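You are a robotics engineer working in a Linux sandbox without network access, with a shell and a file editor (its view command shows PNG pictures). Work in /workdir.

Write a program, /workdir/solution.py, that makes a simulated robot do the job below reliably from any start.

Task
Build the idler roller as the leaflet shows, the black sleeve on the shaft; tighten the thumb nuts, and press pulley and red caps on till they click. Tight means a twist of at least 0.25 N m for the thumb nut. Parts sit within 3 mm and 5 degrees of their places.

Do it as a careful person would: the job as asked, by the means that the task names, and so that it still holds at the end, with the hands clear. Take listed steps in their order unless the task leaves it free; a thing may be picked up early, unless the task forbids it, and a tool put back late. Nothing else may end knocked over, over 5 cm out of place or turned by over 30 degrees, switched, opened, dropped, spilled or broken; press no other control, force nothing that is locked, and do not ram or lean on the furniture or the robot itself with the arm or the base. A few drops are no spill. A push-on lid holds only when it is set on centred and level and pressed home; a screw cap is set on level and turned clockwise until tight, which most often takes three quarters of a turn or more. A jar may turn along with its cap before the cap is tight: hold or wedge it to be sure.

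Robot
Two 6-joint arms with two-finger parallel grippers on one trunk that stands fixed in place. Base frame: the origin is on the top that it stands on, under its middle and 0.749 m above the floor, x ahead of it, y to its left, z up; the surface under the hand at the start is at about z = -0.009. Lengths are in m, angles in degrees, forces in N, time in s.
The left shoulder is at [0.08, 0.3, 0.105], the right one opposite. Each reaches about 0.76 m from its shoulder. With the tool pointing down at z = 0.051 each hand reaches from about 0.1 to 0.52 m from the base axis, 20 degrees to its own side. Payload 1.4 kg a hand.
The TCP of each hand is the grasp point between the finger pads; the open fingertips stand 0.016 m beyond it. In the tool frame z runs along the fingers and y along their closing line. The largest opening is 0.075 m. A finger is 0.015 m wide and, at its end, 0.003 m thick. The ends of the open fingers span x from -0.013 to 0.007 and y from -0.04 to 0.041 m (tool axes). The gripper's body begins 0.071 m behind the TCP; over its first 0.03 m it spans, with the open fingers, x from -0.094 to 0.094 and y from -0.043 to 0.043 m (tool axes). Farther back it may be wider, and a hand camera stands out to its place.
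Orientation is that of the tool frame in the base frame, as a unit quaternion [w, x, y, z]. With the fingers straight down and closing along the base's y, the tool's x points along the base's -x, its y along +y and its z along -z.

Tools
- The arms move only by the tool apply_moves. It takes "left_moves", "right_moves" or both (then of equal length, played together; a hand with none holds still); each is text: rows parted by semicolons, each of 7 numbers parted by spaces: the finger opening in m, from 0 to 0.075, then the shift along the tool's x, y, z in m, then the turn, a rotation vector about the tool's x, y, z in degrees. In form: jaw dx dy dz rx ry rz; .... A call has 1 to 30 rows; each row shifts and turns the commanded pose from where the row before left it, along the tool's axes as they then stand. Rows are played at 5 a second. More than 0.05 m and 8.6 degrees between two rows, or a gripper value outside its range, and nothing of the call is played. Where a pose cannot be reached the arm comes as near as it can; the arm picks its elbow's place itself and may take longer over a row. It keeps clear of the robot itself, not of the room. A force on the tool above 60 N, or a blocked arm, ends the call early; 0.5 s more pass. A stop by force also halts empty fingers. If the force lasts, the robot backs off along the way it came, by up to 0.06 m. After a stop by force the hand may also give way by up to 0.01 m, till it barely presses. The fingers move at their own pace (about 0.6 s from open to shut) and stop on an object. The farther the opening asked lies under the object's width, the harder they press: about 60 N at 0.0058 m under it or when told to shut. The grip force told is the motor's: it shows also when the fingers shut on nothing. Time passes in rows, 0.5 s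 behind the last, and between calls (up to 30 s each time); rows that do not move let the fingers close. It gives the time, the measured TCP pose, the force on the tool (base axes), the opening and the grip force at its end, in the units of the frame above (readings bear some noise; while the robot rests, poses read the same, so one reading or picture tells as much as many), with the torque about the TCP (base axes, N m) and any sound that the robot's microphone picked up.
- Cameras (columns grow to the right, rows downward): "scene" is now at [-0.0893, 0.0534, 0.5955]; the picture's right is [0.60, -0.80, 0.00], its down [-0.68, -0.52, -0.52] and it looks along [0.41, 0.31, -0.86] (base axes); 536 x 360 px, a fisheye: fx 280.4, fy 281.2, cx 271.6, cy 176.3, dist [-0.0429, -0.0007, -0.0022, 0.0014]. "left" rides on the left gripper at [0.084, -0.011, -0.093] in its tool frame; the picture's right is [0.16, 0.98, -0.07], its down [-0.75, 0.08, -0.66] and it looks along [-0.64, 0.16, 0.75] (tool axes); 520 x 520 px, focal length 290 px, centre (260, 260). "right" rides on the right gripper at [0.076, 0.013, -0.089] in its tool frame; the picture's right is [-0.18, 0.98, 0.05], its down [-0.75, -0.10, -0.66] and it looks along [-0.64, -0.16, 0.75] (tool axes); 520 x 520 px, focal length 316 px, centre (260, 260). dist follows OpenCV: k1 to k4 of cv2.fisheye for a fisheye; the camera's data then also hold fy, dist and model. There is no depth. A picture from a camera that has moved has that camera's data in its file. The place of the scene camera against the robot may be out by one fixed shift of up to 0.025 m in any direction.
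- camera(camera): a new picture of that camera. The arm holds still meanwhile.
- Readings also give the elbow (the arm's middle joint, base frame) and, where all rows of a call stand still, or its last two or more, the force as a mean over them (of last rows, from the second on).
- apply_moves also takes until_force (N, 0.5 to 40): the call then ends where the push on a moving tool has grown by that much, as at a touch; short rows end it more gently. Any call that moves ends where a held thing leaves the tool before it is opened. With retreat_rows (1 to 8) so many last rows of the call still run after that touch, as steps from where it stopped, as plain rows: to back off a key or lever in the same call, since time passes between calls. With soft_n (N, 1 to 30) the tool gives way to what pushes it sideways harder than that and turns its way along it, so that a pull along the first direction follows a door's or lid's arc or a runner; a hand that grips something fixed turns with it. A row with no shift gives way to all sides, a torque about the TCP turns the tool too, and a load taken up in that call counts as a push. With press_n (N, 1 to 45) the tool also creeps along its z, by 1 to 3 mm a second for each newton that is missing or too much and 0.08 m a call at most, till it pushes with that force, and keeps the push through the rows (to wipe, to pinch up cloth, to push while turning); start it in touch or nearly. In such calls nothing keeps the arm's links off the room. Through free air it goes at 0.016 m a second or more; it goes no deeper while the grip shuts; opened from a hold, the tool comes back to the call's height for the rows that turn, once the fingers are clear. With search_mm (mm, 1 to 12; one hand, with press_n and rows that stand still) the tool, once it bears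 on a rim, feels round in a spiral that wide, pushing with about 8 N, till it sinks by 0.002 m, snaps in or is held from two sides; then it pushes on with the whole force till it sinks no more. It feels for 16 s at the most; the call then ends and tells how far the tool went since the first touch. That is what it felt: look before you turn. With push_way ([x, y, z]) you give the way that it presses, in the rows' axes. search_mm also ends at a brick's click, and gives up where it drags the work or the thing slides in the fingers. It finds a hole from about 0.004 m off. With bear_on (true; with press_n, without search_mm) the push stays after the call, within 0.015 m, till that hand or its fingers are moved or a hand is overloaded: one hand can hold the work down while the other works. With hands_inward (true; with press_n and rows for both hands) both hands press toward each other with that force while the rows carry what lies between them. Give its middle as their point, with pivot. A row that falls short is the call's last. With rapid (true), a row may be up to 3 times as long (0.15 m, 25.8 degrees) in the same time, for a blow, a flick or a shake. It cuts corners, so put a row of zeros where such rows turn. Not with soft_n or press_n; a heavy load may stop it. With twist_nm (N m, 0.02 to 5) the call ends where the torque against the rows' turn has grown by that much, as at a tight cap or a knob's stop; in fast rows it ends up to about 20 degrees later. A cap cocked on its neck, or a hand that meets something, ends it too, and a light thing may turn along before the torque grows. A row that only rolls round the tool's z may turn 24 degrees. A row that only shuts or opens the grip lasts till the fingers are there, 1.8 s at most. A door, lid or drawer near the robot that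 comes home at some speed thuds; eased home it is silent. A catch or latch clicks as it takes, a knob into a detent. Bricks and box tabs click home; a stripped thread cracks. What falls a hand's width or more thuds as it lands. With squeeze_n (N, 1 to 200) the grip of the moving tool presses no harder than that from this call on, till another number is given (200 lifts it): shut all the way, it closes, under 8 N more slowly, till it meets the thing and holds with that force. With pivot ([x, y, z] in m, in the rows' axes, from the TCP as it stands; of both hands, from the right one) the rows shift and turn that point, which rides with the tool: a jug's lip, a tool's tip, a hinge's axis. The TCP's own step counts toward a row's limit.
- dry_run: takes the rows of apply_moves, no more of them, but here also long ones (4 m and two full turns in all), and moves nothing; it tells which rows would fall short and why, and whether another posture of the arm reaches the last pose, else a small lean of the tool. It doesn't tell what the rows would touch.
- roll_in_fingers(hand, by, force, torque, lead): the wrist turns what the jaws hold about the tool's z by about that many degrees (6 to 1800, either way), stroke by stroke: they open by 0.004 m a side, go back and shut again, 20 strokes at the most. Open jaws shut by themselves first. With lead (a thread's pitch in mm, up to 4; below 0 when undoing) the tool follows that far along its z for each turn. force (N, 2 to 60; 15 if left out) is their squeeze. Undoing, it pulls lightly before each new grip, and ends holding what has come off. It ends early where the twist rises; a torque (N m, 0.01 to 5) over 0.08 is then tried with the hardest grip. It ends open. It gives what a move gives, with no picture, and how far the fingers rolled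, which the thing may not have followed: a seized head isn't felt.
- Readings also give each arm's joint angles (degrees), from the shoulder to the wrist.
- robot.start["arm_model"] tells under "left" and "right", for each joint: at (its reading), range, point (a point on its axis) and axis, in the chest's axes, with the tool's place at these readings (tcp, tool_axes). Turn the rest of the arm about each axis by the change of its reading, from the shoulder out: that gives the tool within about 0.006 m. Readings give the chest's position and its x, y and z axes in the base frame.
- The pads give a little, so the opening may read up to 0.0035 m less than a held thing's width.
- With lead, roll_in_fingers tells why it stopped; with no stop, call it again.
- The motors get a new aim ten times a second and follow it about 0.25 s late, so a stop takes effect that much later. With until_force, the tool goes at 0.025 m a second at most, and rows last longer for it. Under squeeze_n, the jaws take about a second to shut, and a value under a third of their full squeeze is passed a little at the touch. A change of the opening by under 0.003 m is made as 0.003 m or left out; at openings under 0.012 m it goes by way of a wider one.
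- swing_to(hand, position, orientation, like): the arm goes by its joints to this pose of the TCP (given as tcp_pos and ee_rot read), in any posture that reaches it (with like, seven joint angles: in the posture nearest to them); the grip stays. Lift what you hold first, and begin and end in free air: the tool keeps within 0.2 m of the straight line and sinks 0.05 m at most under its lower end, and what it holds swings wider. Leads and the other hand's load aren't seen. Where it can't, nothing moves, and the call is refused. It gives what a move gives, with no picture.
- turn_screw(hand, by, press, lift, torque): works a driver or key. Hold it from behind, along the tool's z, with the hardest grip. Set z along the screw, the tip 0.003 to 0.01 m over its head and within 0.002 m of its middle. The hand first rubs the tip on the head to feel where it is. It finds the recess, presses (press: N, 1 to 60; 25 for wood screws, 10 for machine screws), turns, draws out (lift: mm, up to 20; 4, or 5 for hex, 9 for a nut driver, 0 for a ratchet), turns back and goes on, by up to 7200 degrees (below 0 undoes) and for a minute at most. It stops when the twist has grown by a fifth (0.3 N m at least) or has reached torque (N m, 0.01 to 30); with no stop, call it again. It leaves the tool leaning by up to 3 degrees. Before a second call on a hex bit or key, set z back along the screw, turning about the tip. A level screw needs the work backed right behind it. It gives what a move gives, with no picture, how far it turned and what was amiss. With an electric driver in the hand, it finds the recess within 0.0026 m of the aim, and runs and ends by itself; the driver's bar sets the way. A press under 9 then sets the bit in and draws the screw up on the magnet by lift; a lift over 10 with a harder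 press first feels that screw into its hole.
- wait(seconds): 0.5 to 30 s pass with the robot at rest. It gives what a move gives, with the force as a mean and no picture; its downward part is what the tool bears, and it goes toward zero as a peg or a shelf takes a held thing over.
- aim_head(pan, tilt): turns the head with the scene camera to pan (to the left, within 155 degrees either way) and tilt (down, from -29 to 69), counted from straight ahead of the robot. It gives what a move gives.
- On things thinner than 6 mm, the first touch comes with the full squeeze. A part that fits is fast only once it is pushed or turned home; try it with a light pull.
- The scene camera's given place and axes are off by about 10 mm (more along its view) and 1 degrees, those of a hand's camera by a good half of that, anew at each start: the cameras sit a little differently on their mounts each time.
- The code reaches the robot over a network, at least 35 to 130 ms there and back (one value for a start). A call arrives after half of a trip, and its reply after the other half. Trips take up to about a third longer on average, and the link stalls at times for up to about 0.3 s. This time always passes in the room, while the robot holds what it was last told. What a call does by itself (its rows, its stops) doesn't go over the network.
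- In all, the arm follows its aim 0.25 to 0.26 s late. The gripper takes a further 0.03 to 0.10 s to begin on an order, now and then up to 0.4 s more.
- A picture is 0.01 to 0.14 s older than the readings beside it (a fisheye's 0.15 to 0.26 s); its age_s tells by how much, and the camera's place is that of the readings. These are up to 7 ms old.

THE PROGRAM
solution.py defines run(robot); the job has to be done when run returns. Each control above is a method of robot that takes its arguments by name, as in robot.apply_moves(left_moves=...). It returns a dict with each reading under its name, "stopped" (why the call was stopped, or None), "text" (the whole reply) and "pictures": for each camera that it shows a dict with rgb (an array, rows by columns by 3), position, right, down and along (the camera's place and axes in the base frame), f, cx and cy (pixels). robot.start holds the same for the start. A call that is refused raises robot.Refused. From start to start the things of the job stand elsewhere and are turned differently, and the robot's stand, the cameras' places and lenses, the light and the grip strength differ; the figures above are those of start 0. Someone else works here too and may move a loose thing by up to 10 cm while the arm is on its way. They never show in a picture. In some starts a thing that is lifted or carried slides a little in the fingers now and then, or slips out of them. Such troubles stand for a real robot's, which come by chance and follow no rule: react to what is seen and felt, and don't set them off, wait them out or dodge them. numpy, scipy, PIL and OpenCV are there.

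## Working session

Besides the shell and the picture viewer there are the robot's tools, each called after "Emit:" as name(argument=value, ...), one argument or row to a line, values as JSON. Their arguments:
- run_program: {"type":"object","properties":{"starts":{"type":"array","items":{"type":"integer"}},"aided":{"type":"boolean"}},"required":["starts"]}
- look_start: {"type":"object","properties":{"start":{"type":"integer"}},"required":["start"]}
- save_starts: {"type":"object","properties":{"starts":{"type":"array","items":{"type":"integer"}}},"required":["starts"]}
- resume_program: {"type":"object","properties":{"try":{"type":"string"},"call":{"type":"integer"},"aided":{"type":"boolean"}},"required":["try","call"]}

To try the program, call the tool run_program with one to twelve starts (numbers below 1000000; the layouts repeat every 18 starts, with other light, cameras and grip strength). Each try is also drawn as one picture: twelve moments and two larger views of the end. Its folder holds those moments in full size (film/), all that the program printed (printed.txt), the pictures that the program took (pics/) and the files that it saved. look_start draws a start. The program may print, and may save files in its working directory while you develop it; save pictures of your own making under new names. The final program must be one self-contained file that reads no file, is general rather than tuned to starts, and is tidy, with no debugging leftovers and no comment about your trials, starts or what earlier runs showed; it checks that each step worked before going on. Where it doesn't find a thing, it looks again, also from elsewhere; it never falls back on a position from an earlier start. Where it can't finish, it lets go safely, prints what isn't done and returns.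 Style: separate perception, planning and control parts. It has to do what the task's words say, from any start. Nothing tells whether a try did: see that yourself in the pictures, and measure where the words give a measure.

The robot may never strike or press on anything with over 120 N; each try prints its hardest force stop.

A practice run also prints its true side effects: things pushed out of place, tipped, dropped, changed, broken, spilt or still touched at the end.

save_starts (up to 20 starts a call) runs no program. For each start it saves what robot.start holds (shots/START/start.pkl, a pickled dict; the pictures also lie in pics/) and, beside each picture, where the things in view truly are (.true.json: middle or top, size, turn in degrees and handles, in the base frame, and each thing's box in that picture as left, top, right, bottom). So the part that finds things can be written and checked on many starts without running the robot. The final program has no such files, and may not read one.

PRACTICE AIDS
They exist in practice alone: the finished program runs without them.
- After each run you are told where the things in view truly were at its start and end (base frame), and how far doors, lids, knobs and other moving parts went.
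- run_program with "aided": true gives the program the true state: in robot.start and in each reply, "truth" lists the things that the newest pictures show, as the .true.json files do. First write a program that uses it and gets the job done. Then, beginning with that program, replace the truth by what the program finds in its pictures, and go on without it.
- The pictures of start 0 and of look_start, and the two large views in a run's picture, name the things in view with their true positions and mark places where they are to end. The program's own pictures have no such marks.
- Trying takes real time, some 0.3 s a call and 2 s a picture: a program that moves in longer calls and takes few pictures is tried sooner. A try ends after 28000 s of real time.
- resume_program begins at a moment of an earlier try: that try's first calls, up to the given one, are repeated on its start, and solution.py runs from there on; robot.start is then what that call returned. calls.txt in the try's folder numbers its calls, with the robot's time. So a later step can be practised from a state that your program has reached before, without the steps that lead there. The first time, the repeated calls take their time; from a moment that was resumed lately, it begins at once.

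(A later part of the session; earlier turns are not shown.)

```bash
cd /workdir && wc -l src/*.py dev/harness.py && cat src/a_*.py src/c_*.py
```

```text
   169 src/a_geometry.py
   205 src/b_solids.py
   162 src/c_parts.py
   442 src/d_vision.py
   274 src/e_belief.py
   279 src/f_planning.py
   251 src/g_control.py
   219 src/h_scene.py
   232 src/i_handling.py
   340 src/j_job.py
   121 dev/harness.py
  2694 total
"""Builds the idler roller with two arms, guided by the hand cameras.

Lengths are in mm and angles in degrees; poses are 4 x 4 matrices in the base frame.
The file has five parts: models, perception, planning, control and the job.
"""
import functools
import itertools
import re
from collections.abc import Callable
from dataclasses import dataclass

import cv2
import numpy as np
from numpy.lib.stride_tricks import sliding_window_view
from scipy.linalg import block_diag
from scipy.spatial.distance import cdist
from scipy.spatial.transform import Rotation

cv2.setNumThreads(1)


class Trouble(Exception):
    """A step did not work."""


# ======================================================================================
# Models: geometry
# ======================================================================================

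X, Y, Z = np.eye(3)


def norm(v):
    return np.linalg.norm(v, axis=-1)


def unit(v):
    v = np.asarray(v, float)
    return v / np.maximum(norm(v), 1e-12)[..., None]


def rot(vector):
    """Rotation matrix of a rotation vector."""
    return cv2.Rodrigues(np.radians(np.asarray(vector, float)))[0]


def rotvec(matrix):
    return Rotation.from_matrix(matrix[:3, :3]).as_rotvec(degrees=True)


def pose(position=(0, 0, 0), matrix=np.eye(3)):
    result = np.eye(4)
    result[:3, :3], result[:3, 3] = matrix, position
    return result


def turn(vector):
    return pose(matrix=rot(vector))


def inv(frame):
    return pose(-frame[:3, :3].T @ frame[:3, 3], frame[:3, :3].T)


def apply(frame, points):
    return np.asarray(points, float) @ frame[:3, :3].T + frame[:3, 3]


def shifted(frame, shift):
    return pose(frame[:3, 3] + shift, frame[:3, :3])


def turned(frame, vector, about=None):
    """The frame turned by a rotation vector of the base frame, about a point or itself."""
    about = frame[:3, 3] if about is None else np.asarray(about)
    return pose(about, rot(vector)) @ shifted(frame, -about)


def swing(a, b):
    """The smallest rotation vector that takes direction a to direction b."""
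    axis = np.cross(a, b)
    return unit(axis) * np.degrees(np.arctan2(norm(axis), np.dot(a, b)))


def angle(a, b):
    return np.degrees(np.arccos(np.clip(unit(a) @ unit(b), -1, 1)))


def bearing(v):
    return np.degrees(np.arctan2(v[1], v[0]))


def heading(yaw):
    return rot(Z * yaw)[:, 0]


def gap(a, b):
    """Distance and angle between two poses."""
    cosine = (np.sum(a[:3, :3] * b[:3, :3]) - 1) / 2
    return norm(a[:3, 3] - b[:3, 3]), np.degrees(np.arccos(np.clip(cosine, -1, 1)))


def way_in(frame, shift):
    """Poses on a straight way that begins this shift away from the frame and ends at it."""
    return [shifted(frame, shift * share) for share in (1, 0.3, 0)]


def line(a, b, step, turn_step=6.0):
    """Poses on the straight way from a (left out) to b."""
    shift, vector = b[:3, 3] - a[:3, 3], rotvec(b @ inv(a))
    count = max(1, int(np.ceil(max(norm(shift) / step, norm(vector) / turn_step))))
    return [shifted(turned(a, vector * k / count), shift * k / count) for k in range(1, count + 1)]


# ======================================================================================
# Models: the arms
# ======================================================================================

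SIDES = {"left": 1, "right": -1}
OPPOSITE = {"left": "right", "right": "left"}
DOWN = np.diag([-1.0, 1.0, -1.0])
JOINT_LOW = np.array([-148, -88, -88, -178, -88, -118.0])
JOINT_HIGH = np.array([148, 118, 85, -2, 88, 118.0])
JOINT_AXES = (Z, Y, Y, Y, X, Z)
LINKS = ((0, 0, 0), (20, 0, 0), (0, 0, 264), (245, 0, 60), (0, 0, -74), (0, 0, 0))
WRIST_TO_TOOL = pose((-44, 0, -166.3), DOWN)


def arm_base(side):
    return np.array([60.0, 300.0 * SIDES[side], 105.0])


def link_frames(side, joints):
    frames, frame = [], pose(arm_base(side))
    for link, axis, value in zip(LINKS, JOINT_AXES, joints):
        frame = frame @ pose(link, rot(axis * value))
        frames.append(frame)
    return frames


def forward(side, joints):
    return link_frames(side, joints)[-1] @ WRIST_TO_TOOL


def jacobian(side, joints, point):
    """Shift of a point on the hand, and turn of the hand, for a degree of each joint."""
    frames = link_frames(side, joints)
    axes = np.array([frame[:3, :3] @ axis for frame, axis in zip(frames, JOINT_AXES)])
    levers = point - np.array([frame[:3, 3] for frame in frames])
    return np.hstack([np.radians(np.cross(axes, levers)), axes]).T


def inverse(side, tools):
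    """Joint angles for a tool pose, or an array of poses; not a number where out of reach."""
    x, y, z = np.moveaxis((tools @ inv(WRIST_TO_TOOL))[..., :3, 3] - arm_base(side), -1, 0)
    yaw = np.arctan2(y, x)
    a, b, c = np.moveaxis(tools[..., :3, :3] @ DOWN, (-2, -1), (0, 1))
    a, b = np.cos(yaw) * a + np.sin(yaw) * b, np.cos(yaw) * b - np.sin(yaw) * a
    pitch, lean, roll = np.arctan2(a[2], c[2]), np.arcsin(np.clip(-b[2], -1, 1)), np.arctan2(b[0], b[1])
    out = np.hypot(x, y) - LINKS[1][0] - LINKS[4][2] * np.sin(pitch)
    up = z - LINKS[4][2] * np.cos(pitch)
    upper, fore, span = norm(LINKS[2]), norm(LINKS[3]), np.hypot(out, up)
    span = np.where((span > 50) & (span < upper + fore), span, np.nan)
    shoulder = np.arctan2(out, up) - np.arccos((upper**2 + span**2 - fore**2) / (2 * upper * span))
    elbow = (np.pi - np.arccos((upper**2 + fore**2 - span**2) / (2 * upper * fore))
             - np.arctan2(LINKS[3][0], LINKS[3][2]))
    return np.degrees(np.stack([yaw, shoulder, elbow, pitch - shoulder - elbow, lean, roll], -1))


# ======================================================================================
# Models: the hand and the parts, at their nominal size
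# ======================================================================================

TIP = 15.0
FINGER_RAILS = np.array([
    [(7.0, 0.0, TIP), (8.7, 0.9, -11.2), (8.2, 3.6, -51.7), (6.2, 5.3, -63.6)],
    [(7.0, 2.8, TIP), (6.8, 7.8, -11.2), (7.3, 25.1, -51.7), (6.5, 26.0, -63.6)],
    [(-5.1, 1.2, TIP), (-26.2, 4.7, -9.0), (-49.6, 12.4, -35.0), (-79.1, 21.0, -63.0)],
    [(-5.1, 0.0, TIP), (-26.2, 0.7, -9.0), (-49.6, 2.4, -35.0), (-79.1, 6.0, -63.0)]])

PEDESTAL_X, STUD_Y, AXIS_Z, STUD_TOP = 56.8, 28.0, 35.3, 59.8
SHELL_HALF, SHAFT_HALF, HEAD, SLEEVE_HALF, PULLEY_HALF = 15.2, 83.0, 5.0, 40.0, 8.1
EAR, ARCH, NIPPLE_TOP, NUT_HEIGHT, RED_HEIGHT = 11.6, 17.4, 25.1, 20.0, 12.6
TRAY_FLOOR, TRAY_RIM = 4.0, 14.0
LEAFLET_SIZE = (210.0, 96.0, 265.0)     # half width, half depth, height


@functools.lru_cache(maxsize=64)
def hand_shape(side, opening):
    half, way = opening / 2, SIDES[side]
    fingers = [Finger((FINGER_RAILS + half * Y) * [1, sign, 1]) for sign in (1, -1)]
    plate = Prism(rectangle(-31, 6.6, way * (half - 35.6), way * (half + 23.6)), -69.8, -63.6)
    shape = Shape(fingers + [plate, Prism(rectangle(-80, -8, -47, 47), -110, -72, spacing=20)])
    x, _, z = shape.points.T
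    shape.weights *= ((x > -11) | (z > -40)) * (z > -71) * np.where(shape.sharp & (z < -55), 0.4, 1)
    return shape


def mirrored(profile):
    return profile + [(radius, -z) for radius, z in reversed(profile)]


def bed_solids():
    solids = [Prism(rectangle(-99.8, 99.8, -47.8, 47.8), 2.0, 8.7, spacing=4)]
    pedestal = ([(-38.7, 9.3), (38.7, 9.3), (38.7, AXIS_Z)] + arc((0, AXIS_Z), 11.3, 0, -180)
                + [(-38.7, AXIS_Z)])
    for x in (-PEDESTAL_X, PEDESTAL_X):
        solids.append(Prism(pedestal, x - 11.8, x + 11.8, ALONG_X, spacing=2.5))
        solids += [Lathe(rectangle(0, 2.4, AXIS_Z, STUD_TOP), pose((x, y, 0)), facets=20)
                   for y in (-STUD_Y, STUD_Y)]
    return solids


def cap_solids():
    body = ([(38.7, 0.3), (38.7, EAR)] + arc((0, 0), ARCH, 42, 138, 10)
            + [(-38.7, EAR), (-38.7, 0.3)] + arc((0, 0), 11.4, 178.5, 1.5, 12))
    nipple = [(0, ARCH - 0.2), (2.7, ARCH - 0.2), (2.7, 24.5), (2.1, NIPPLE_TOP), (0, NIPPLE_TOP)]
    holes = [Mouth(3.25, pose((0, y, EAR - 0.25))) for y in (-STUD_Y, STUD_Y)]
    return [Prism(body, -11.8, 11.8, ALONG_X), Lathe(nipple, facets=20)] + holes


def tray_shape(length, width):
    a, b = length / 2, width / 2
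    rims = [(-a, a, -b, 3 - b), (-a, a, b - 3, b), (-a, 3 - a, -b, b), (a - 3, a, -b, b)]
    return Shape([Box(-a, a, -b, b, -10, TRAY_FLOOR)] + [Box(*rim, -10, TRAY_RIM) for rim in rims])


def grasps(contact, closing, approach, width, depths, tilts, aside=0.0, awkward=0):
    """Ways to hold a part: (contact point, tool pose from that point, width, awkwardness).

    The fingertips stand a depth beyond the contact, which lies aside along the tool's x.
    """
    axes = np.array([np.cross(closing, approach), closing, approach]).T
    return [(np.array(contact, float), pose(matrix=axes @ rot(Y * tilt)) @ pose((-aside, 0, depth - TIP)),
             width, awkward + rank + (tilt / 60)**2) for tilt in tilts for rank, depth in enumerate(depths)]


SPINS = [turn(Z * spin) for spin in range(0, 360, 10)]
HALF_TURN = [np.eye(4), turn(Z * 180)]
SPINS_AND_FLIPS = SPINS + [turn(X * 180) @ spin for spin in SPINS]
TILTS = range(-50, 51, 10)


@dataclass(eq=False)
class Kind:
    """A kind of part. Its rests are the turns it can lie in, the usual ones first."""

    name: str
    colour: str
    solids: list
    symmetries: list
    rests: list
    holds: list = ()
    count: int = 1
    usual: int = 1
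    support: float = 0.6        # least share of its contour that shows as edges
    size_doubt: float = 0.005   # share by which its apparent size misleads about its distance

    def resize(self, scale):
        self.shape = shape = Shape(self.solids, scale)
        inner = np.random.default_rng(0).uniform(shape.low, shape.high, (1500, 3))
        self.core = inner[shape.distance(inner) < -0.8][:40]
        self.grasps = np.array([pose(contact * scale) @ tool for contact, tool, _, _ in self.holds])
        self.widths = np.array([width * scale for _, _, width, _ in self.holds])
        self.awkward = np.array([awkward for _, _, _, awkward in self.holds])
        return self

    @property
    def round(self):
        return len(self.symmetries) >= len(SPINS)

    def lying(self, rest, yaw, floor):
        """The pose of the part as it lies on a floor point."""
        matrix = rot(Z * yaw) @ rot(rest)
        points = self.shape.points @ matrix.T
        return pose(floor - np.r_[(matrix @ self.shape.middle)[:2], points[:, 2].min()], matrix)

    def reversed(self, frame):
        """The part end for end, or a shell turned over."""
        return frame @ pose(self.shape.middle, rot((Z if self is SHELL else X) * 180)) @ pose(-self.shape.middle)

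    def nearest(self, frame, other):
        """Of the poses that look the same as frame, the one turned most like other."""
        same = frame @ np.array(self.symmetries)
        best = same[np.argmax(np.sum(same[:, :3, :3] * other[:3, :3], (1, 2)))]
        if self.round:
            return pose(best[:3, 3], rot(swing(other[:3, 2], best[:3, 2])) @ other[:3, :3])
        return best


BED = Kind("bed", "green", bed_solids(), HALF_TURN, [X * 0], support=0.45, size_doubt=0.0015)
SHELL = Kind(
    "shell", "bronze",
    [Lathe(mirrored([(7.4, SHELL_HALF), (14.1, SHELL_HALF), (14.85, 14.45), (14.85, 13.3),
                     (14.1, 12.6), (11.0, 12.6)]), half=True)],
    [np.eye(4), turn(Y * 180)], [X * 90, X * -90, X * 0],
    grasps((0, 9, 0), Z, Y, 30.4, (5, 3), TILTS) + grasps((0, 11, 0), Z, -Y, 30.4, (6,), TILTS)
    + grasps((0, 2, 0), X, -Y, 22.0, (1.7,), (0,), aside=-1),
    count=4, usual=2, support=0.52)
SHAFT = Kind(
    "shaft", "grey",
    [Lathe([(0, -SHAFT_HALF), (10.2, -SHAFT_HALF), (10.9, 0.7 - SHAFT_HALF), (10.9, 4.3 - SHAFT_HALF),
            (10.2, HEAD - SHAFT_HALF), (6.95, HEAD - SHAFT_HALF), (6.95, SHAFT_HALF - 1.2),
            (5.8, SHAFT_HALF), (0, SHAFT_HALF)], spacing=3)],
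    SPINS, [X * 90], [hold for way in (Y, -Y) for hold in grasps((0, 0, -3), way, X, 14.0, (6,), TILTS)],
    support=0.45, size_doubt=0.03)
SLEEVE = Kind(
    "sleeve", "grey", [Lathe(mirrored([(7.2, SLEEVE_HALF), (11.6, SLEEVE_HALF), (11.8, 39.8)]), spacing=2.5)],
    SPINS_AND_FLIPS, [X * 90, X * 0],
    grasps((0, 0, 0), Y, X, 24.0, (6,), TILTS, aside=1) + grasps((0, 0, -20), Y, X, 24.0, (6,), TILTS, aside=1, awkward=3))
PULLEY = Kind(
    "pulley", "yellow",
    [Lathe(mirrored([(7.3, 7.3), (8.1, PULLEY_HALF), (19.8, PULLEY_HALF), (20, 7.9), (20, 6),
                     (15.3, 1.4)]), facets=56)],
    SPINS, [X * 90, X * 0], [hold for way in (Y, -Y) for hold in grasps((0, 0, 0), way, X, 40.0, (8, 4), TILTS, aside=-1)])
CAP = Kind(
    "bearing cap", "green", cap_solids(), HALF_TURN, [X * 0, Y * 90],
    grasps((0, -30, 6), X, -Z, 24.0, (4, 2), TILTS), count=2, size_doubt=0.003)
NUT = Kind(
    "thumb nut", "grey",
    [Lathe([(3.3, 0), (7.3, 0), (7.3, 10.5), (12.45, 11.1), (12.45, 19.2), (11.7, NUT_HEIGHT),
            (3.3, NUT_HEIGHT)])],
    SPINS, [X * 0, X * 90, X * 180], grasps((0, 0, 15.5), Y, -Z, 24.5, (4,), TILTS),
    count=4, size_doubt=0.03)
RED_CAP = Kind(
    "red cap", "red", [Lathe([(0, 0), (7, 0), (7, 9.9), (5, RED_HEIGHT), (0, RED_HEIGHT)], facets=32)],
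    SPINS, [X * 0, X * 90, X * 180], grasps((0, 0, 6.5), Y, -Z, 14.0, (3.5, 2), TILTS),
    count=2, support=0.7, size_doubt=0.01)
PARTS = (SHELL, SHAFT, SLEEVE, PULLEY, CAP, NUT, RED_CAP)
```

```bash
cd /workdir && cat src/b_*.py src/e_*.py
```

```text
# ======================================================================================
# Models: solids, with their edges (for the cameras) and distances (for planning)
# ======================================================================================

ALONG_X = pose(matrix=np.array([Y, Z, X]).T)


def arc(centre, radius, start, end, count=16):
    angles = np.radians(np.linspace(start, end, count + 1))
    return list(zip(centre[0] + radius * np.cos(angles), centre[1] + radius * np.sin(angles)))


def rectangle(a0, a1, b0, b1):
    return [(a0, b0), (a1, b0), (a1, b1), (a0, b1)]


def polygon_sides(polygon):
    """Start, end, outward normal and the previous side's normal of every side."""
    start = np.array(polygon, float)
    end = np.roll(start, -1, 0)
    way = np.sign(np.sum(start[:, 0] * end[:, 1] - start[:, 1] * end[:, 0]))
    normals = unit(end - start)[:, ::-1] * [way, -way]
    return zip(start, end, normals, np.roll(normals, 1, 0))


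class Outline:
    """Signed distance to a polygon, from a table."""

    CELLS = 5.0

    def __init__(self, polygon):
        polygon = np.array(polygon, float)
        self.low = polygon.min(0) - 6
        self.size = np.ceil((polygon.max(0) + 6 - self.low) * self.CELLS).astype(int)
        inside = np.zeros(self.size[::-1], np.uint8)
        corners = np.round((polygon - self.low) * self.CELLS * 16).astype(np.int32)
        cv2.fillPoly(inside, [corners], 1, shift=4)
        self.table = (cv2.distanceTransform(1 - inside, cv2.DIST_L2, 5) + inside
                      - cv2.distanceTransform(inside, cv2.DIST_L2, 5)) / self.CELLS

    def __call__(self, a, b):
        i, j = (a - self.low[0]) * self.CELLS, (b - self.low[1]) * self.CELLS
        column, row = np.clip(i, 0, self.size[0] - 1), np.clip(j, 0, self.size[1] - 1)
        return (self.table[(row + 0.5).astype(int), (column + 0.5).astype(int)]
                + np.hypot(i - column, j - row) / self.CELLS)


class Solid:
    """Points along edges; each edge is (start, end, normal of one face, of the other)."""

    def __init__(self, edges, frame, spacing):
        start, end, first, second = (np.array(column, float) for column in zip(*edges))
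        counts = np.maximum(1, np.round(norm(end - start) / spacing + 0.013)).astype(int)
        index = np.repeat(np.arange(len(counts)), counts)
        share = np.concatenate([(np.arange(count) + 0.5) / count for count in counts])
        self.points = apply(frame, start[index] + (end - start)[index] * share[:, None])
        self.tangents, self.first, self.second = (
            unit(v)[index] @ frame[:3, :3].T for v in (end - start, first, second))
        self.lengths = (norm(end - start) / counts)[index]
        corners = apply(frame, np.vstack([start, end]))
        self.low, self.high, self.local = corners.min(0), corners.max(0), inv(frame)


class Prism(Solid):
    def __init__(self, polygon, z0, z1, frame=np.eye(4), spacing=2.0):
        edges = []
        for a, b, normal, before in polygon_sides(polygon):
            edges += [([*a, z0], [*b, z0], [*normal, 0], -Z), ([*a, z1], [*b, z1], [*normal, 0], Z),
                      ([*a, z0], [*a, z1], [*normal, 0], [*before, 0])]
        super().__init__(edges, frame, spacing)
        self.outline, self.z0, self.z1 = Outline(polygon), z0, z1

    def distance(self, points):
        x, y, z = np.moveaxis(apply(self.local, points), -1, 0)
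        return np.maximum(self.outline(x, y), np.maximum(self.z0 - z, z - self.z1))


class Box(Solid):
    """An obstacle only: its one edge is its diagonal."""

    def __init__(self, *bounds):
        super().__init__([(bounds[::2], bounds[1::2], Z, Z)], np.eye(4), 2.0)

    def distance(self, points):
        outside = np.maximum(self.low - points, points - self.high)
        return norm(np.maximum(outside, 0)) + np.minimum(outside.max(-1), 0)


class Lathe(Solid):
    """A profile of (radius, z) turned about z, fully or through the half with y > 0."""

    def __init__(self, profile, frame=np.eye(4), half=False, facets=40, spacing=1.5):
        def at(p, t):
            return [p[0] * np.cos(t), p[0] * np.sin(t), p[1]]

        h = np.pi / facets
        angles = 2 * h * np.arange(facets // 2 if half else facets)
        edges = []
        for a, b, normal, before in polygon_sides(profile):
            if a[0] > 0:
                edges += [(at(a, t), at(a, t + 2 * h), at(normal, t + h), at(before, t + h))
                          for t in angles]
            if a[0] + b[0] > 0 and abs(normal[0]) > 0.05:
                edges += [(at(a, t), at(b, t), at(normal, t - h), at(normal, t + h))
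                          for t in angles[int(half):]]
            if half:
                edges += [(at(a, t), at(b, t), at(normal, t), -Y) for t in (0, np.pi)]
        super().__init__(edges, frame, spacing)
        self.outline, self.half = Outline([(r or -5, z) for r, z in profile]), half

    def distance(self, points):
        x, y, z = np.moveaxis(apply(self.local, points), -1, 0)
        distance = self.outline(np.hypot(x, y), z)
        return np.maximum(distance, -y) if self.half else distance


class Mouth(Solid):
    """The rim of a hole in a face that looks along z: an edge without a body."""

    def __init__(self, radius, frame):
        sides = polygon_sides(arc((0, 0), radius, 0, 342, 19))
        super().__init__([([*a, 0], [*b, 0], Z, -Z * 0) for a, b, _, _ in sides], frame, 1.5)

    def distance(self, points):
        return np.full(points.shape[:-1], np.inf)


class Finger(Solid):
    """A finger, lofted through four rails that run from its tip to its root."""

    def __init__(self, rails):
        def normal(a, k):
            b = (a + 1) % 4
            n = np.cross(rails[b, k + 1] - rails[a, k], rails[a, k + 1] - rails[b, k])
            outward = rails[[a, b], k:k + 2].mean((0, 1)) - rails[:, k:k + 2].mean((0, 1))
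            return n * np.sign(n @ outward)

        edges = [(rails[a, 0], rails[(a + 1) % 4, 0], normal(a, 0), Z) for a in range(4)]
        edges += [(rails[a, k], rails[a, k + 1], normal(a, k), normal((a - 1) % 4, k))
                  for a in range(4) for k in range(rails.shape[1] - 1)]
        super().__init__(edges, np.eye(4), 2.0)
        self.rails = rails[:, ::-1]

    def distance(self, points):
        x, y, z = np.moveaxis(points, -1, 0)
        corners = [[np.interp(z, rail[:, 2], rail[:, k]) for k in (0, 1)] for rail in self.rails]
        way = np.sign(self.rails[1, 0, 1] - self.rails[0, 0, 1])
        sides = [way * ((x - ax) * (by - ay) - (y - ay) * (bx - ax)) / np.hypot(bx - ax, by - ay)
                 for (ax, ay), (bx, by) in zip(corners, corners[1:] + corners[:1])]
        return np.maximum.reduce([*sides, z - self.high[2], self.low[2] - z])


class Shape:
    """A union of solids, scaled."""

    def __init__(self, solids, scale=1.0):
        self.solids, self.scale = solids, scale
        self.points, self.lengths, self.tangents, self.first, self.second = (
            np.concatenate([getattr(solid, name) for solid in solids])
            for name in ("points", "lengths", "tangents", "first", "second"))
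        self.points = self.points * scale
        self.weights = np.minimum(self.lengths / 1.5, 1.0)
        self.round = len(solids) == 1 and isinstance(solids[0], Lathe) and not solids[0].half
        self.sharp = np.sum(self.first * self.second, 1) < 0.6
        self.low, self.high = self.points.min(0), self.points.max(0)
        self.middle, self.radius = (self.low + self.high) / 2, norm(self.high - self.low) / 2

    def distance(self, points):
        return np.min([solid.distance(points / self.scale) for solid in self.solids], 0) * self.scale

    def hides(self, eye, points, depth=0.25):
        """Which points' lines of sight pass more than depth inside this shape."""
        points, eye = points / self.scale, eye / self.scale
        hidden = np.zeros(len(points), bool)
        ray = np.where(eye == points, 1e-9, eye - points)
        grow = max(0.0, -depth)
        for solid in self.solids:
            a, b = (solid.low - grow - points) / ray, (solid.high + grow - points) / ray
            enter = np.maximum(np.minimum(a, b).max(1), 0)
            leave = np.minimum(np.maximum(a, b).min(1), 1)
            i = np.flatnonzero((leave > enter + 1e-3) & ~hidden)
            if len(i):
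                t = enter[i, None] + (leave - enter)[i, None] * np.linspace(0.01, 0.99, 24)
                samples = points[i, None] + t[..., None] * ray[i, None]
                hidden[i] = solid.distance(samples).min(1) < -depth
        return hidden

    def contour(self, eye):
        """Indices of the points on outlines and sharp edges that are seen from eye."""
        ray = eye - self.points
        first, second = np.sum(ray * self.first, 1) > 0, np.sum(ray * self.second, 1) > 0
        index = np.flatnonzero((first != second) | (self.sharp & first))
        return index[~self.hides(eye, self.points[index])]

    @functools.lru_cache(maxsize=None)
    def _coarse_contour(self, direction):
        index = self.contour(self.middle + unit(direction) * max(220.0, 3 * self.radius))
        along = np.cumsum(self.lengths[index])
        return index[np.searchsorted(along, (np.arange(90) + 0.5) / 90 * along[-1])]

    def coarse_contour(self, eye):
        """Evenly spread contour points for about this direction of view."""
        return self._coarse_contour(tuple(np.round(unit(eye - self.middle) * 9)))


# ======================================================================================
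# Perception: what is believed about the arms and the things
# ======================================================================================

LINK_MASSES = ((1, (0, 0, 130), 1.2), (2, (120, 0, 55), 0.9), (3, (20, 0, -65), 0.85), (5, (0, 0, -80), 0.8))
USUAL_TORQUES = np.array([0, 8, 5.5, 0, 0, 0])
SAG = np.array([0, 0.06, 0.11, 0.42, 0.94, 0])     # degrees for each N m that the readings miss
STIFFNESS = np.radians([72, 80, 72, 14, 10, 10])    # N m for each degree that a joint is off its aim


def weight_torques(side, joints):
    frames, torques = link_frames(side, joints), np.zeros(6)
    for link, point, mass in LINK_MASSES:
        rise = np.degrees(jacobian(side, joints, apply(frames[link], point))[2, :link + 1])
        torques[:link + 1] -= rise * mass * 9.81e-3
    return torques


@dataclass(eq=False)
class Thing:
    kind: Kind
    pose: np.ndarray
    place: np.ndarray | None = None     # on the bed, once it is built in

    @property
    def middle(self):
        return apply(self.pose, self.kind.shape.middle)

    @property
    def solid(self):
        return self.kind.shape, self.pose


class Belief:
    """A Kalman filter over the arms' errors, the kit's size, the table's height and the things' poses."""

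    WOBBLE = 0.12   # error of a joint that changes as the joint turns

    def __init__(self):
        self.covariance, self.slots, self.values, self.things = np.zeros((0, 0)), {}, {}, []
        for side in SIDES:
            self.add((side, "offsets"), np.zeros(6), spread((2.5, 2, 2), (2.5, 2.5, 3)))
            self.add((side, "wobble"), np.zeros(6), spread(self.WOBBLE, self.WOBBLE))
            self.add((side, "base"), pose(arm_base(side), rot(Y * -1.2)), spread(4, (0.2, 0.4, 0.1)))
            self.add((side, "hand"), np.eye(4), spread(1.2, 0.4))
        self.add("scale", np.array([0.975]), [[0.035**2]])
        self.add("table", np.array([-5.0]), [[6.0**2]])
        self.resize()
        self.bed = Thing(BED, np.eye(4))

    @property
    def scale(self):
        return self.values["scale"][0]

    @property
    def table(self):
        return self.values["table"][0]

    def all(self, kind):
        return [thing for thing in self.things if thing.kind is kind]

    def loose(self, kinds=PARTS):
        return [thing for thing in self.things if thing.kind in kinds and thing.place is None]

    def resize(self):
        for kind in (BED, *PARTS):
            kind.resize(self.scale)

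    def add(self, key, value, covariance):
        size = len(self.covariance)
        self.slots[key], self.values[key] = slice(size, size + len(covariance)), value
        self.covariance = block_diag(self.covariance, covariance)

    def joint_errors(self, side, joints):
        return (self.values[side, "offsets"] + self.values[side, "wobble"]
                + SAG * (weight_torques(side, joints) - USUAL_TORQUES))

    def stand(self, side):
        return self.values[side, "base"] @ pose(-arm_base(side))

    def tool(self, side, joints):
        """Where the hand truly is at these joint readings."""
        return self.stand(side) @ forward(side, joints + self.joint_errors(side, joints)) @ self.values[side, "hand"]

    def rough_joints(self, side, tools):
        nominal = inv(self.stand(side)) @ tools @ inv(self.values[side, "hand"])
        return inverse(side, nominal) - self.values[side, "offsets"]

    def joints(self, side, tool):
        """The joint readings at which the hand truly is at this pose."""
        rough = self.rough_joints(side, tool)
        if np.isnan(rough).any():
            raise Trouble("a pose is out of reach")
        return rough + self.values[side, "offsets"] - self.joint_errors(side, rough)

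    def levers(self, side, joints, point):
        """The joints' torques (N m) for each newton of a force at this point of the hand."""
        stand = self.stand(side)
        slopes = jacobian(side, joints + self.joint_errors(side, joints), apply(inv(stand), point))
        return np.degrees(stand[:3, :3] @ slopes[:3]) / 1000

    def arm_moved(self, side, travel):
        slot, kept = self.slots[side, "wobble"], np.exp(-travel / 10)
        self.values[side, "wobble"] *= kept
        self.covariance[slot] *= kept[:, None]
        self.covariance[:, slot] *= kept
        self.covariance[slot, slot] += np.diag(self.WOBBLE**2 * (1 - kept**2))

    def put(self, thing, frame, doubt=spread(40, 20)):
        """Forgets where the thing was."""
        if thing not in self.slots:
            self.add(thing, None, doubt)
        if thing not in self.things:
            self.things.append(thing)
        thing.pose, thing.place, slot = frame, None, self.slots[thing]
        self.covariance[slot] = self.covariance[:, slot] = 0
        self.covariance[slot, slot] = doubt

    def shake(self, thing, shift, yaw):
        """The thing may have slid over the table by about this much."""
        slot = self.slots[thing]
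        self.covariance[slot, slot] += spread((shift, shift, 0), (0, 0, yaw))

    def mount(self, thing, place):
        """From now on the thing goes with the bed."""
        thing.pose, thing.place = self.bed.pose @ place, place

    def matrix(self, slopes):
        result = np.zeros((len(next(iter(slopes.values()))), len(self.covariance)))
        for key, slope in slopes.items():
            result[:, self.slots[key]] = slope
        return result

    def doubt(self, slopes):
        return slopes @ self.covariance @ slopes.T

    def learn(self, slopes, before, change, after=0):
        """A quantity with these slopes and the covariance before is now changed, with the one after."""
        gain = self.covariance @ slopes.T @ np.linalg.inv(before)
        self.covariance -= gain @ (before - after) @ gain.T
        self.covariance = (self.covariance + self.covariance.T) / 2
        step = gain @ change
        for key, slot in self.slots.items():
            if isinstance(key, Thing):
                key.pose = moved(key.pose, step[slot])
            elif self.values[key].ndim == 2:
                self.values[key] = moved(self.values[key], step[slot])
            else:
                self.values[key] = self.values[key] + step[slot]
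        for thing in self.things:
            if thing.place is not None:
                self.mount(thing, thing.place)
        if abs(self.scale - BED.shape.scale) > 0.0004:
            self.resize()

    def constrain(self, slopes, change, noise):
        slopes = self.matrix(slopes)
        self.learn(slopes, self.doubt(slopes) + noise, change)

    def lay(self, thing, resting, height_doubt, tilt_doubt):
        """The thing has the height over the table and the tilt of this resting pose."""
        self.constrain({thing: np.eye(6)[2:5], "table": [[-1], [0], [0]]}, difference(resting, thing.pose)[2:5],
                       block_diag(height_doubt**2, tilt_doubt[3:5, 3:5]))

    def tie(self, thing, place, doubt):
        """The thing is about at this place on the bed."""
        self.put(thing, self.bed.pose @ place)
        self.constrain({thing: np.eye(6), self.bed: -lever(thing.pose, self.bed.pose)}, np.zeros(6), doubt)

    def hand_slopes(self, side, joints, frame):
        """How the place of a pose, as reckoned through this arm, depends on the arm's errors."""
        tool, by_joints = self.tool(side, joints), jacobian(side, joints + self.values[side, "offsets"], frame[:3, 3])
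        return {(side, "offsets"): -by_joints, (side, "wobble"): -by_joints,
                (side, "base"): -lever(frame, self.values[side, "base"]),
                (side, "hand"): -lever(frame, tool) @ np.kron(np.eye(2), tool[:3, :3])}

    def sight(self, side, joints, eye, thing):
        """Slopes and covariance of the pose at which a hand camera should see the thing."""
        ray = np.r_[thing.pose[:3, 3] - eye, 0, 0, 0][:, None]
        slopes = self.matrix({**self.hand_slopes(side, joints, thing.pose), thing: np.eye(6),
                              "scale": -ray / self.scale})
        return slopes, self.doubt(slopes) + ray @ ray.T * thing.kind.size_doubt**2 + spread(0.15, 12 / thing.kind.shape.radius)


class Eyes:
    """Takes pictures with the hand cameras and keeps the belief up to date."""

    def __init__(self, robot, belief):
        self.robot, self.belief, self.mounts, self.whites = robot, belief, {}, {}

    def shot(self, camera):
        return self.robot.camera(camera=camera)["pictures"][camera]

    def finger_picture(self, arm):
        """A picture with the stated camera pose in the tool frame."""
        data = self.shot(arm.side)
        mount = inv(forward(arm.side, arm.motors)) @ camera_frame(data)
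        return Picture(data["rgb"], data["f"], (data["cx"], data["cy"]), mount)

    def picture(self, arm):
        picture = self.finger_picture(arm)
        picture.white = self.whites[arm.side]
        self.locate(picture, arm)
        return picture

    def locate(self, picture, arm):
        tool = arm.tool
        picture.camera = tool @ self.mounts[arm.side]
        picture.blockers = [(hand_shape(arm.side, round(arm.width)), tool)]
        for thing, grip in arm.held.items():
            thing.pose = tool @ grip.pose

    def in_front_of(self, picture, thing):
        """The other things that may hide a part of this one."""
        def cone(other):
            return np.degrees(np.arcsin(min(1, other.kind.shape.radius / norm(other.middle - picture.eye))))

        return [other.solid for other in self.belief.things if other is not thing
                and angle(other.middle - picture.eye, thing.middle - picture.eye) < cone(other) + cone(thing)]

    def match(self, picture, thing, doubt, starts=()):
        """The thing's fit in the picture, if it is seen about where it is believed to be."""
        def surprise(fit):
            change = difference(fit.pose, thing.pose)
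            return change @ np.linalg.solve(doubt, change)

        blockers = self.in_front_of(picture, thing)
        across = np.cross(np.eye(3), unit(thing.middle - picture.eye))
        reach = min(45, 1.5 + 2.5 * np.sqrt(np.trace(across @ doubt[:3, :3] @ across.T)))
        fits = [refine(picture, thing.kind.shape, start, thing.pose, doubt, blockers) for start in starts]
        fit = max(fits or [track(picture, thing.kind, thing.pose, doubt, reach, blockers)],
                  key=lambda fit: fit.support - 0.004 * surprise(fit))
        seen = (fit.support > 0.85 * thing.kind.support and fit.shown > (0.05 if thing.kind is SHAFT else 0.15) and surprise(fit) < 60
                and (thing.kind.colour == "grey" or looks_like(picture, thing.kind, fit.pose, blockers)))
        return fit if seen else None

    def follow(self, picture, arm, thing, *starts):
        """Whether a thing that is not in the hand is seen; if so, the belief learns from it."""
        slopes, doubt = self.belief.sight(arm.side, arm.joints, picture.eye, thing)
        fit = self.match(picture, thing, doubt, starts)
        if fit:
            self.belief.learn(slopes, doubt, difference(fit.pose, thing.pose), fit.covariance)
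            self.locate(picture, arm)
        return fit

    def other_way_round(self, picture, thing, fit):
        """The pose of a loose shaft or shell if it matches the picture better the other way round."""
        if thing.kind not in (SHAFT, SHELL):
            return None
        start, doubt, handicap = thing.kind.reversed(thing.pose), spread(3, (1, 1, 3)), 0.07
        if thing.kind is SHELL:
            # The gleams on a shell's back are easily taken for the edges of its hollow.
            hollow_up = start[2, 1] < 0
            start = turned(start, swing(start[:3, 1], -Z if hollow_up else Z), thing.middle)
            doubt, handicap = doubt + spread(0, (0, 0, 8 * hollow_up), start), 0.22 if hollow_up else -0.03
        other = track(picture, thing.kind, start, doubt, 8, self.in_front_of(picture, thing))
        better = other.shown > 0.6 and other.support > max(thing.kind.support, fit.support + handicap if fit else 0)
        return other.pose if better else None

    def follow_held(self, picture, arm, thing):
        """Whether a held thing is seen; if so, its pose in the fingers is corrected."""
        tool = arm.tool
        axes = np.kron(np.eye(2), tool[:3, :3])
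        doubt = axes @ arm.held[thing].covariance @ axes.T
        fit, slid = (self.match(picture, thing, doubt + spread(shift, tilt, tool))
                     for shift, tilt in ((0.1, 0.2), ((3, 0.3, 3), (1, 8, 1))))
        if slid and (not fit or slid.support > fit.support + 0.03):
            fit = slid
        if fit:
            arm.held[thing] = Fit(inv(tool) @ fit.pose, axes.T @ fit.covariance @ axes)
            self.locate(picture, arm)
        return fit
```

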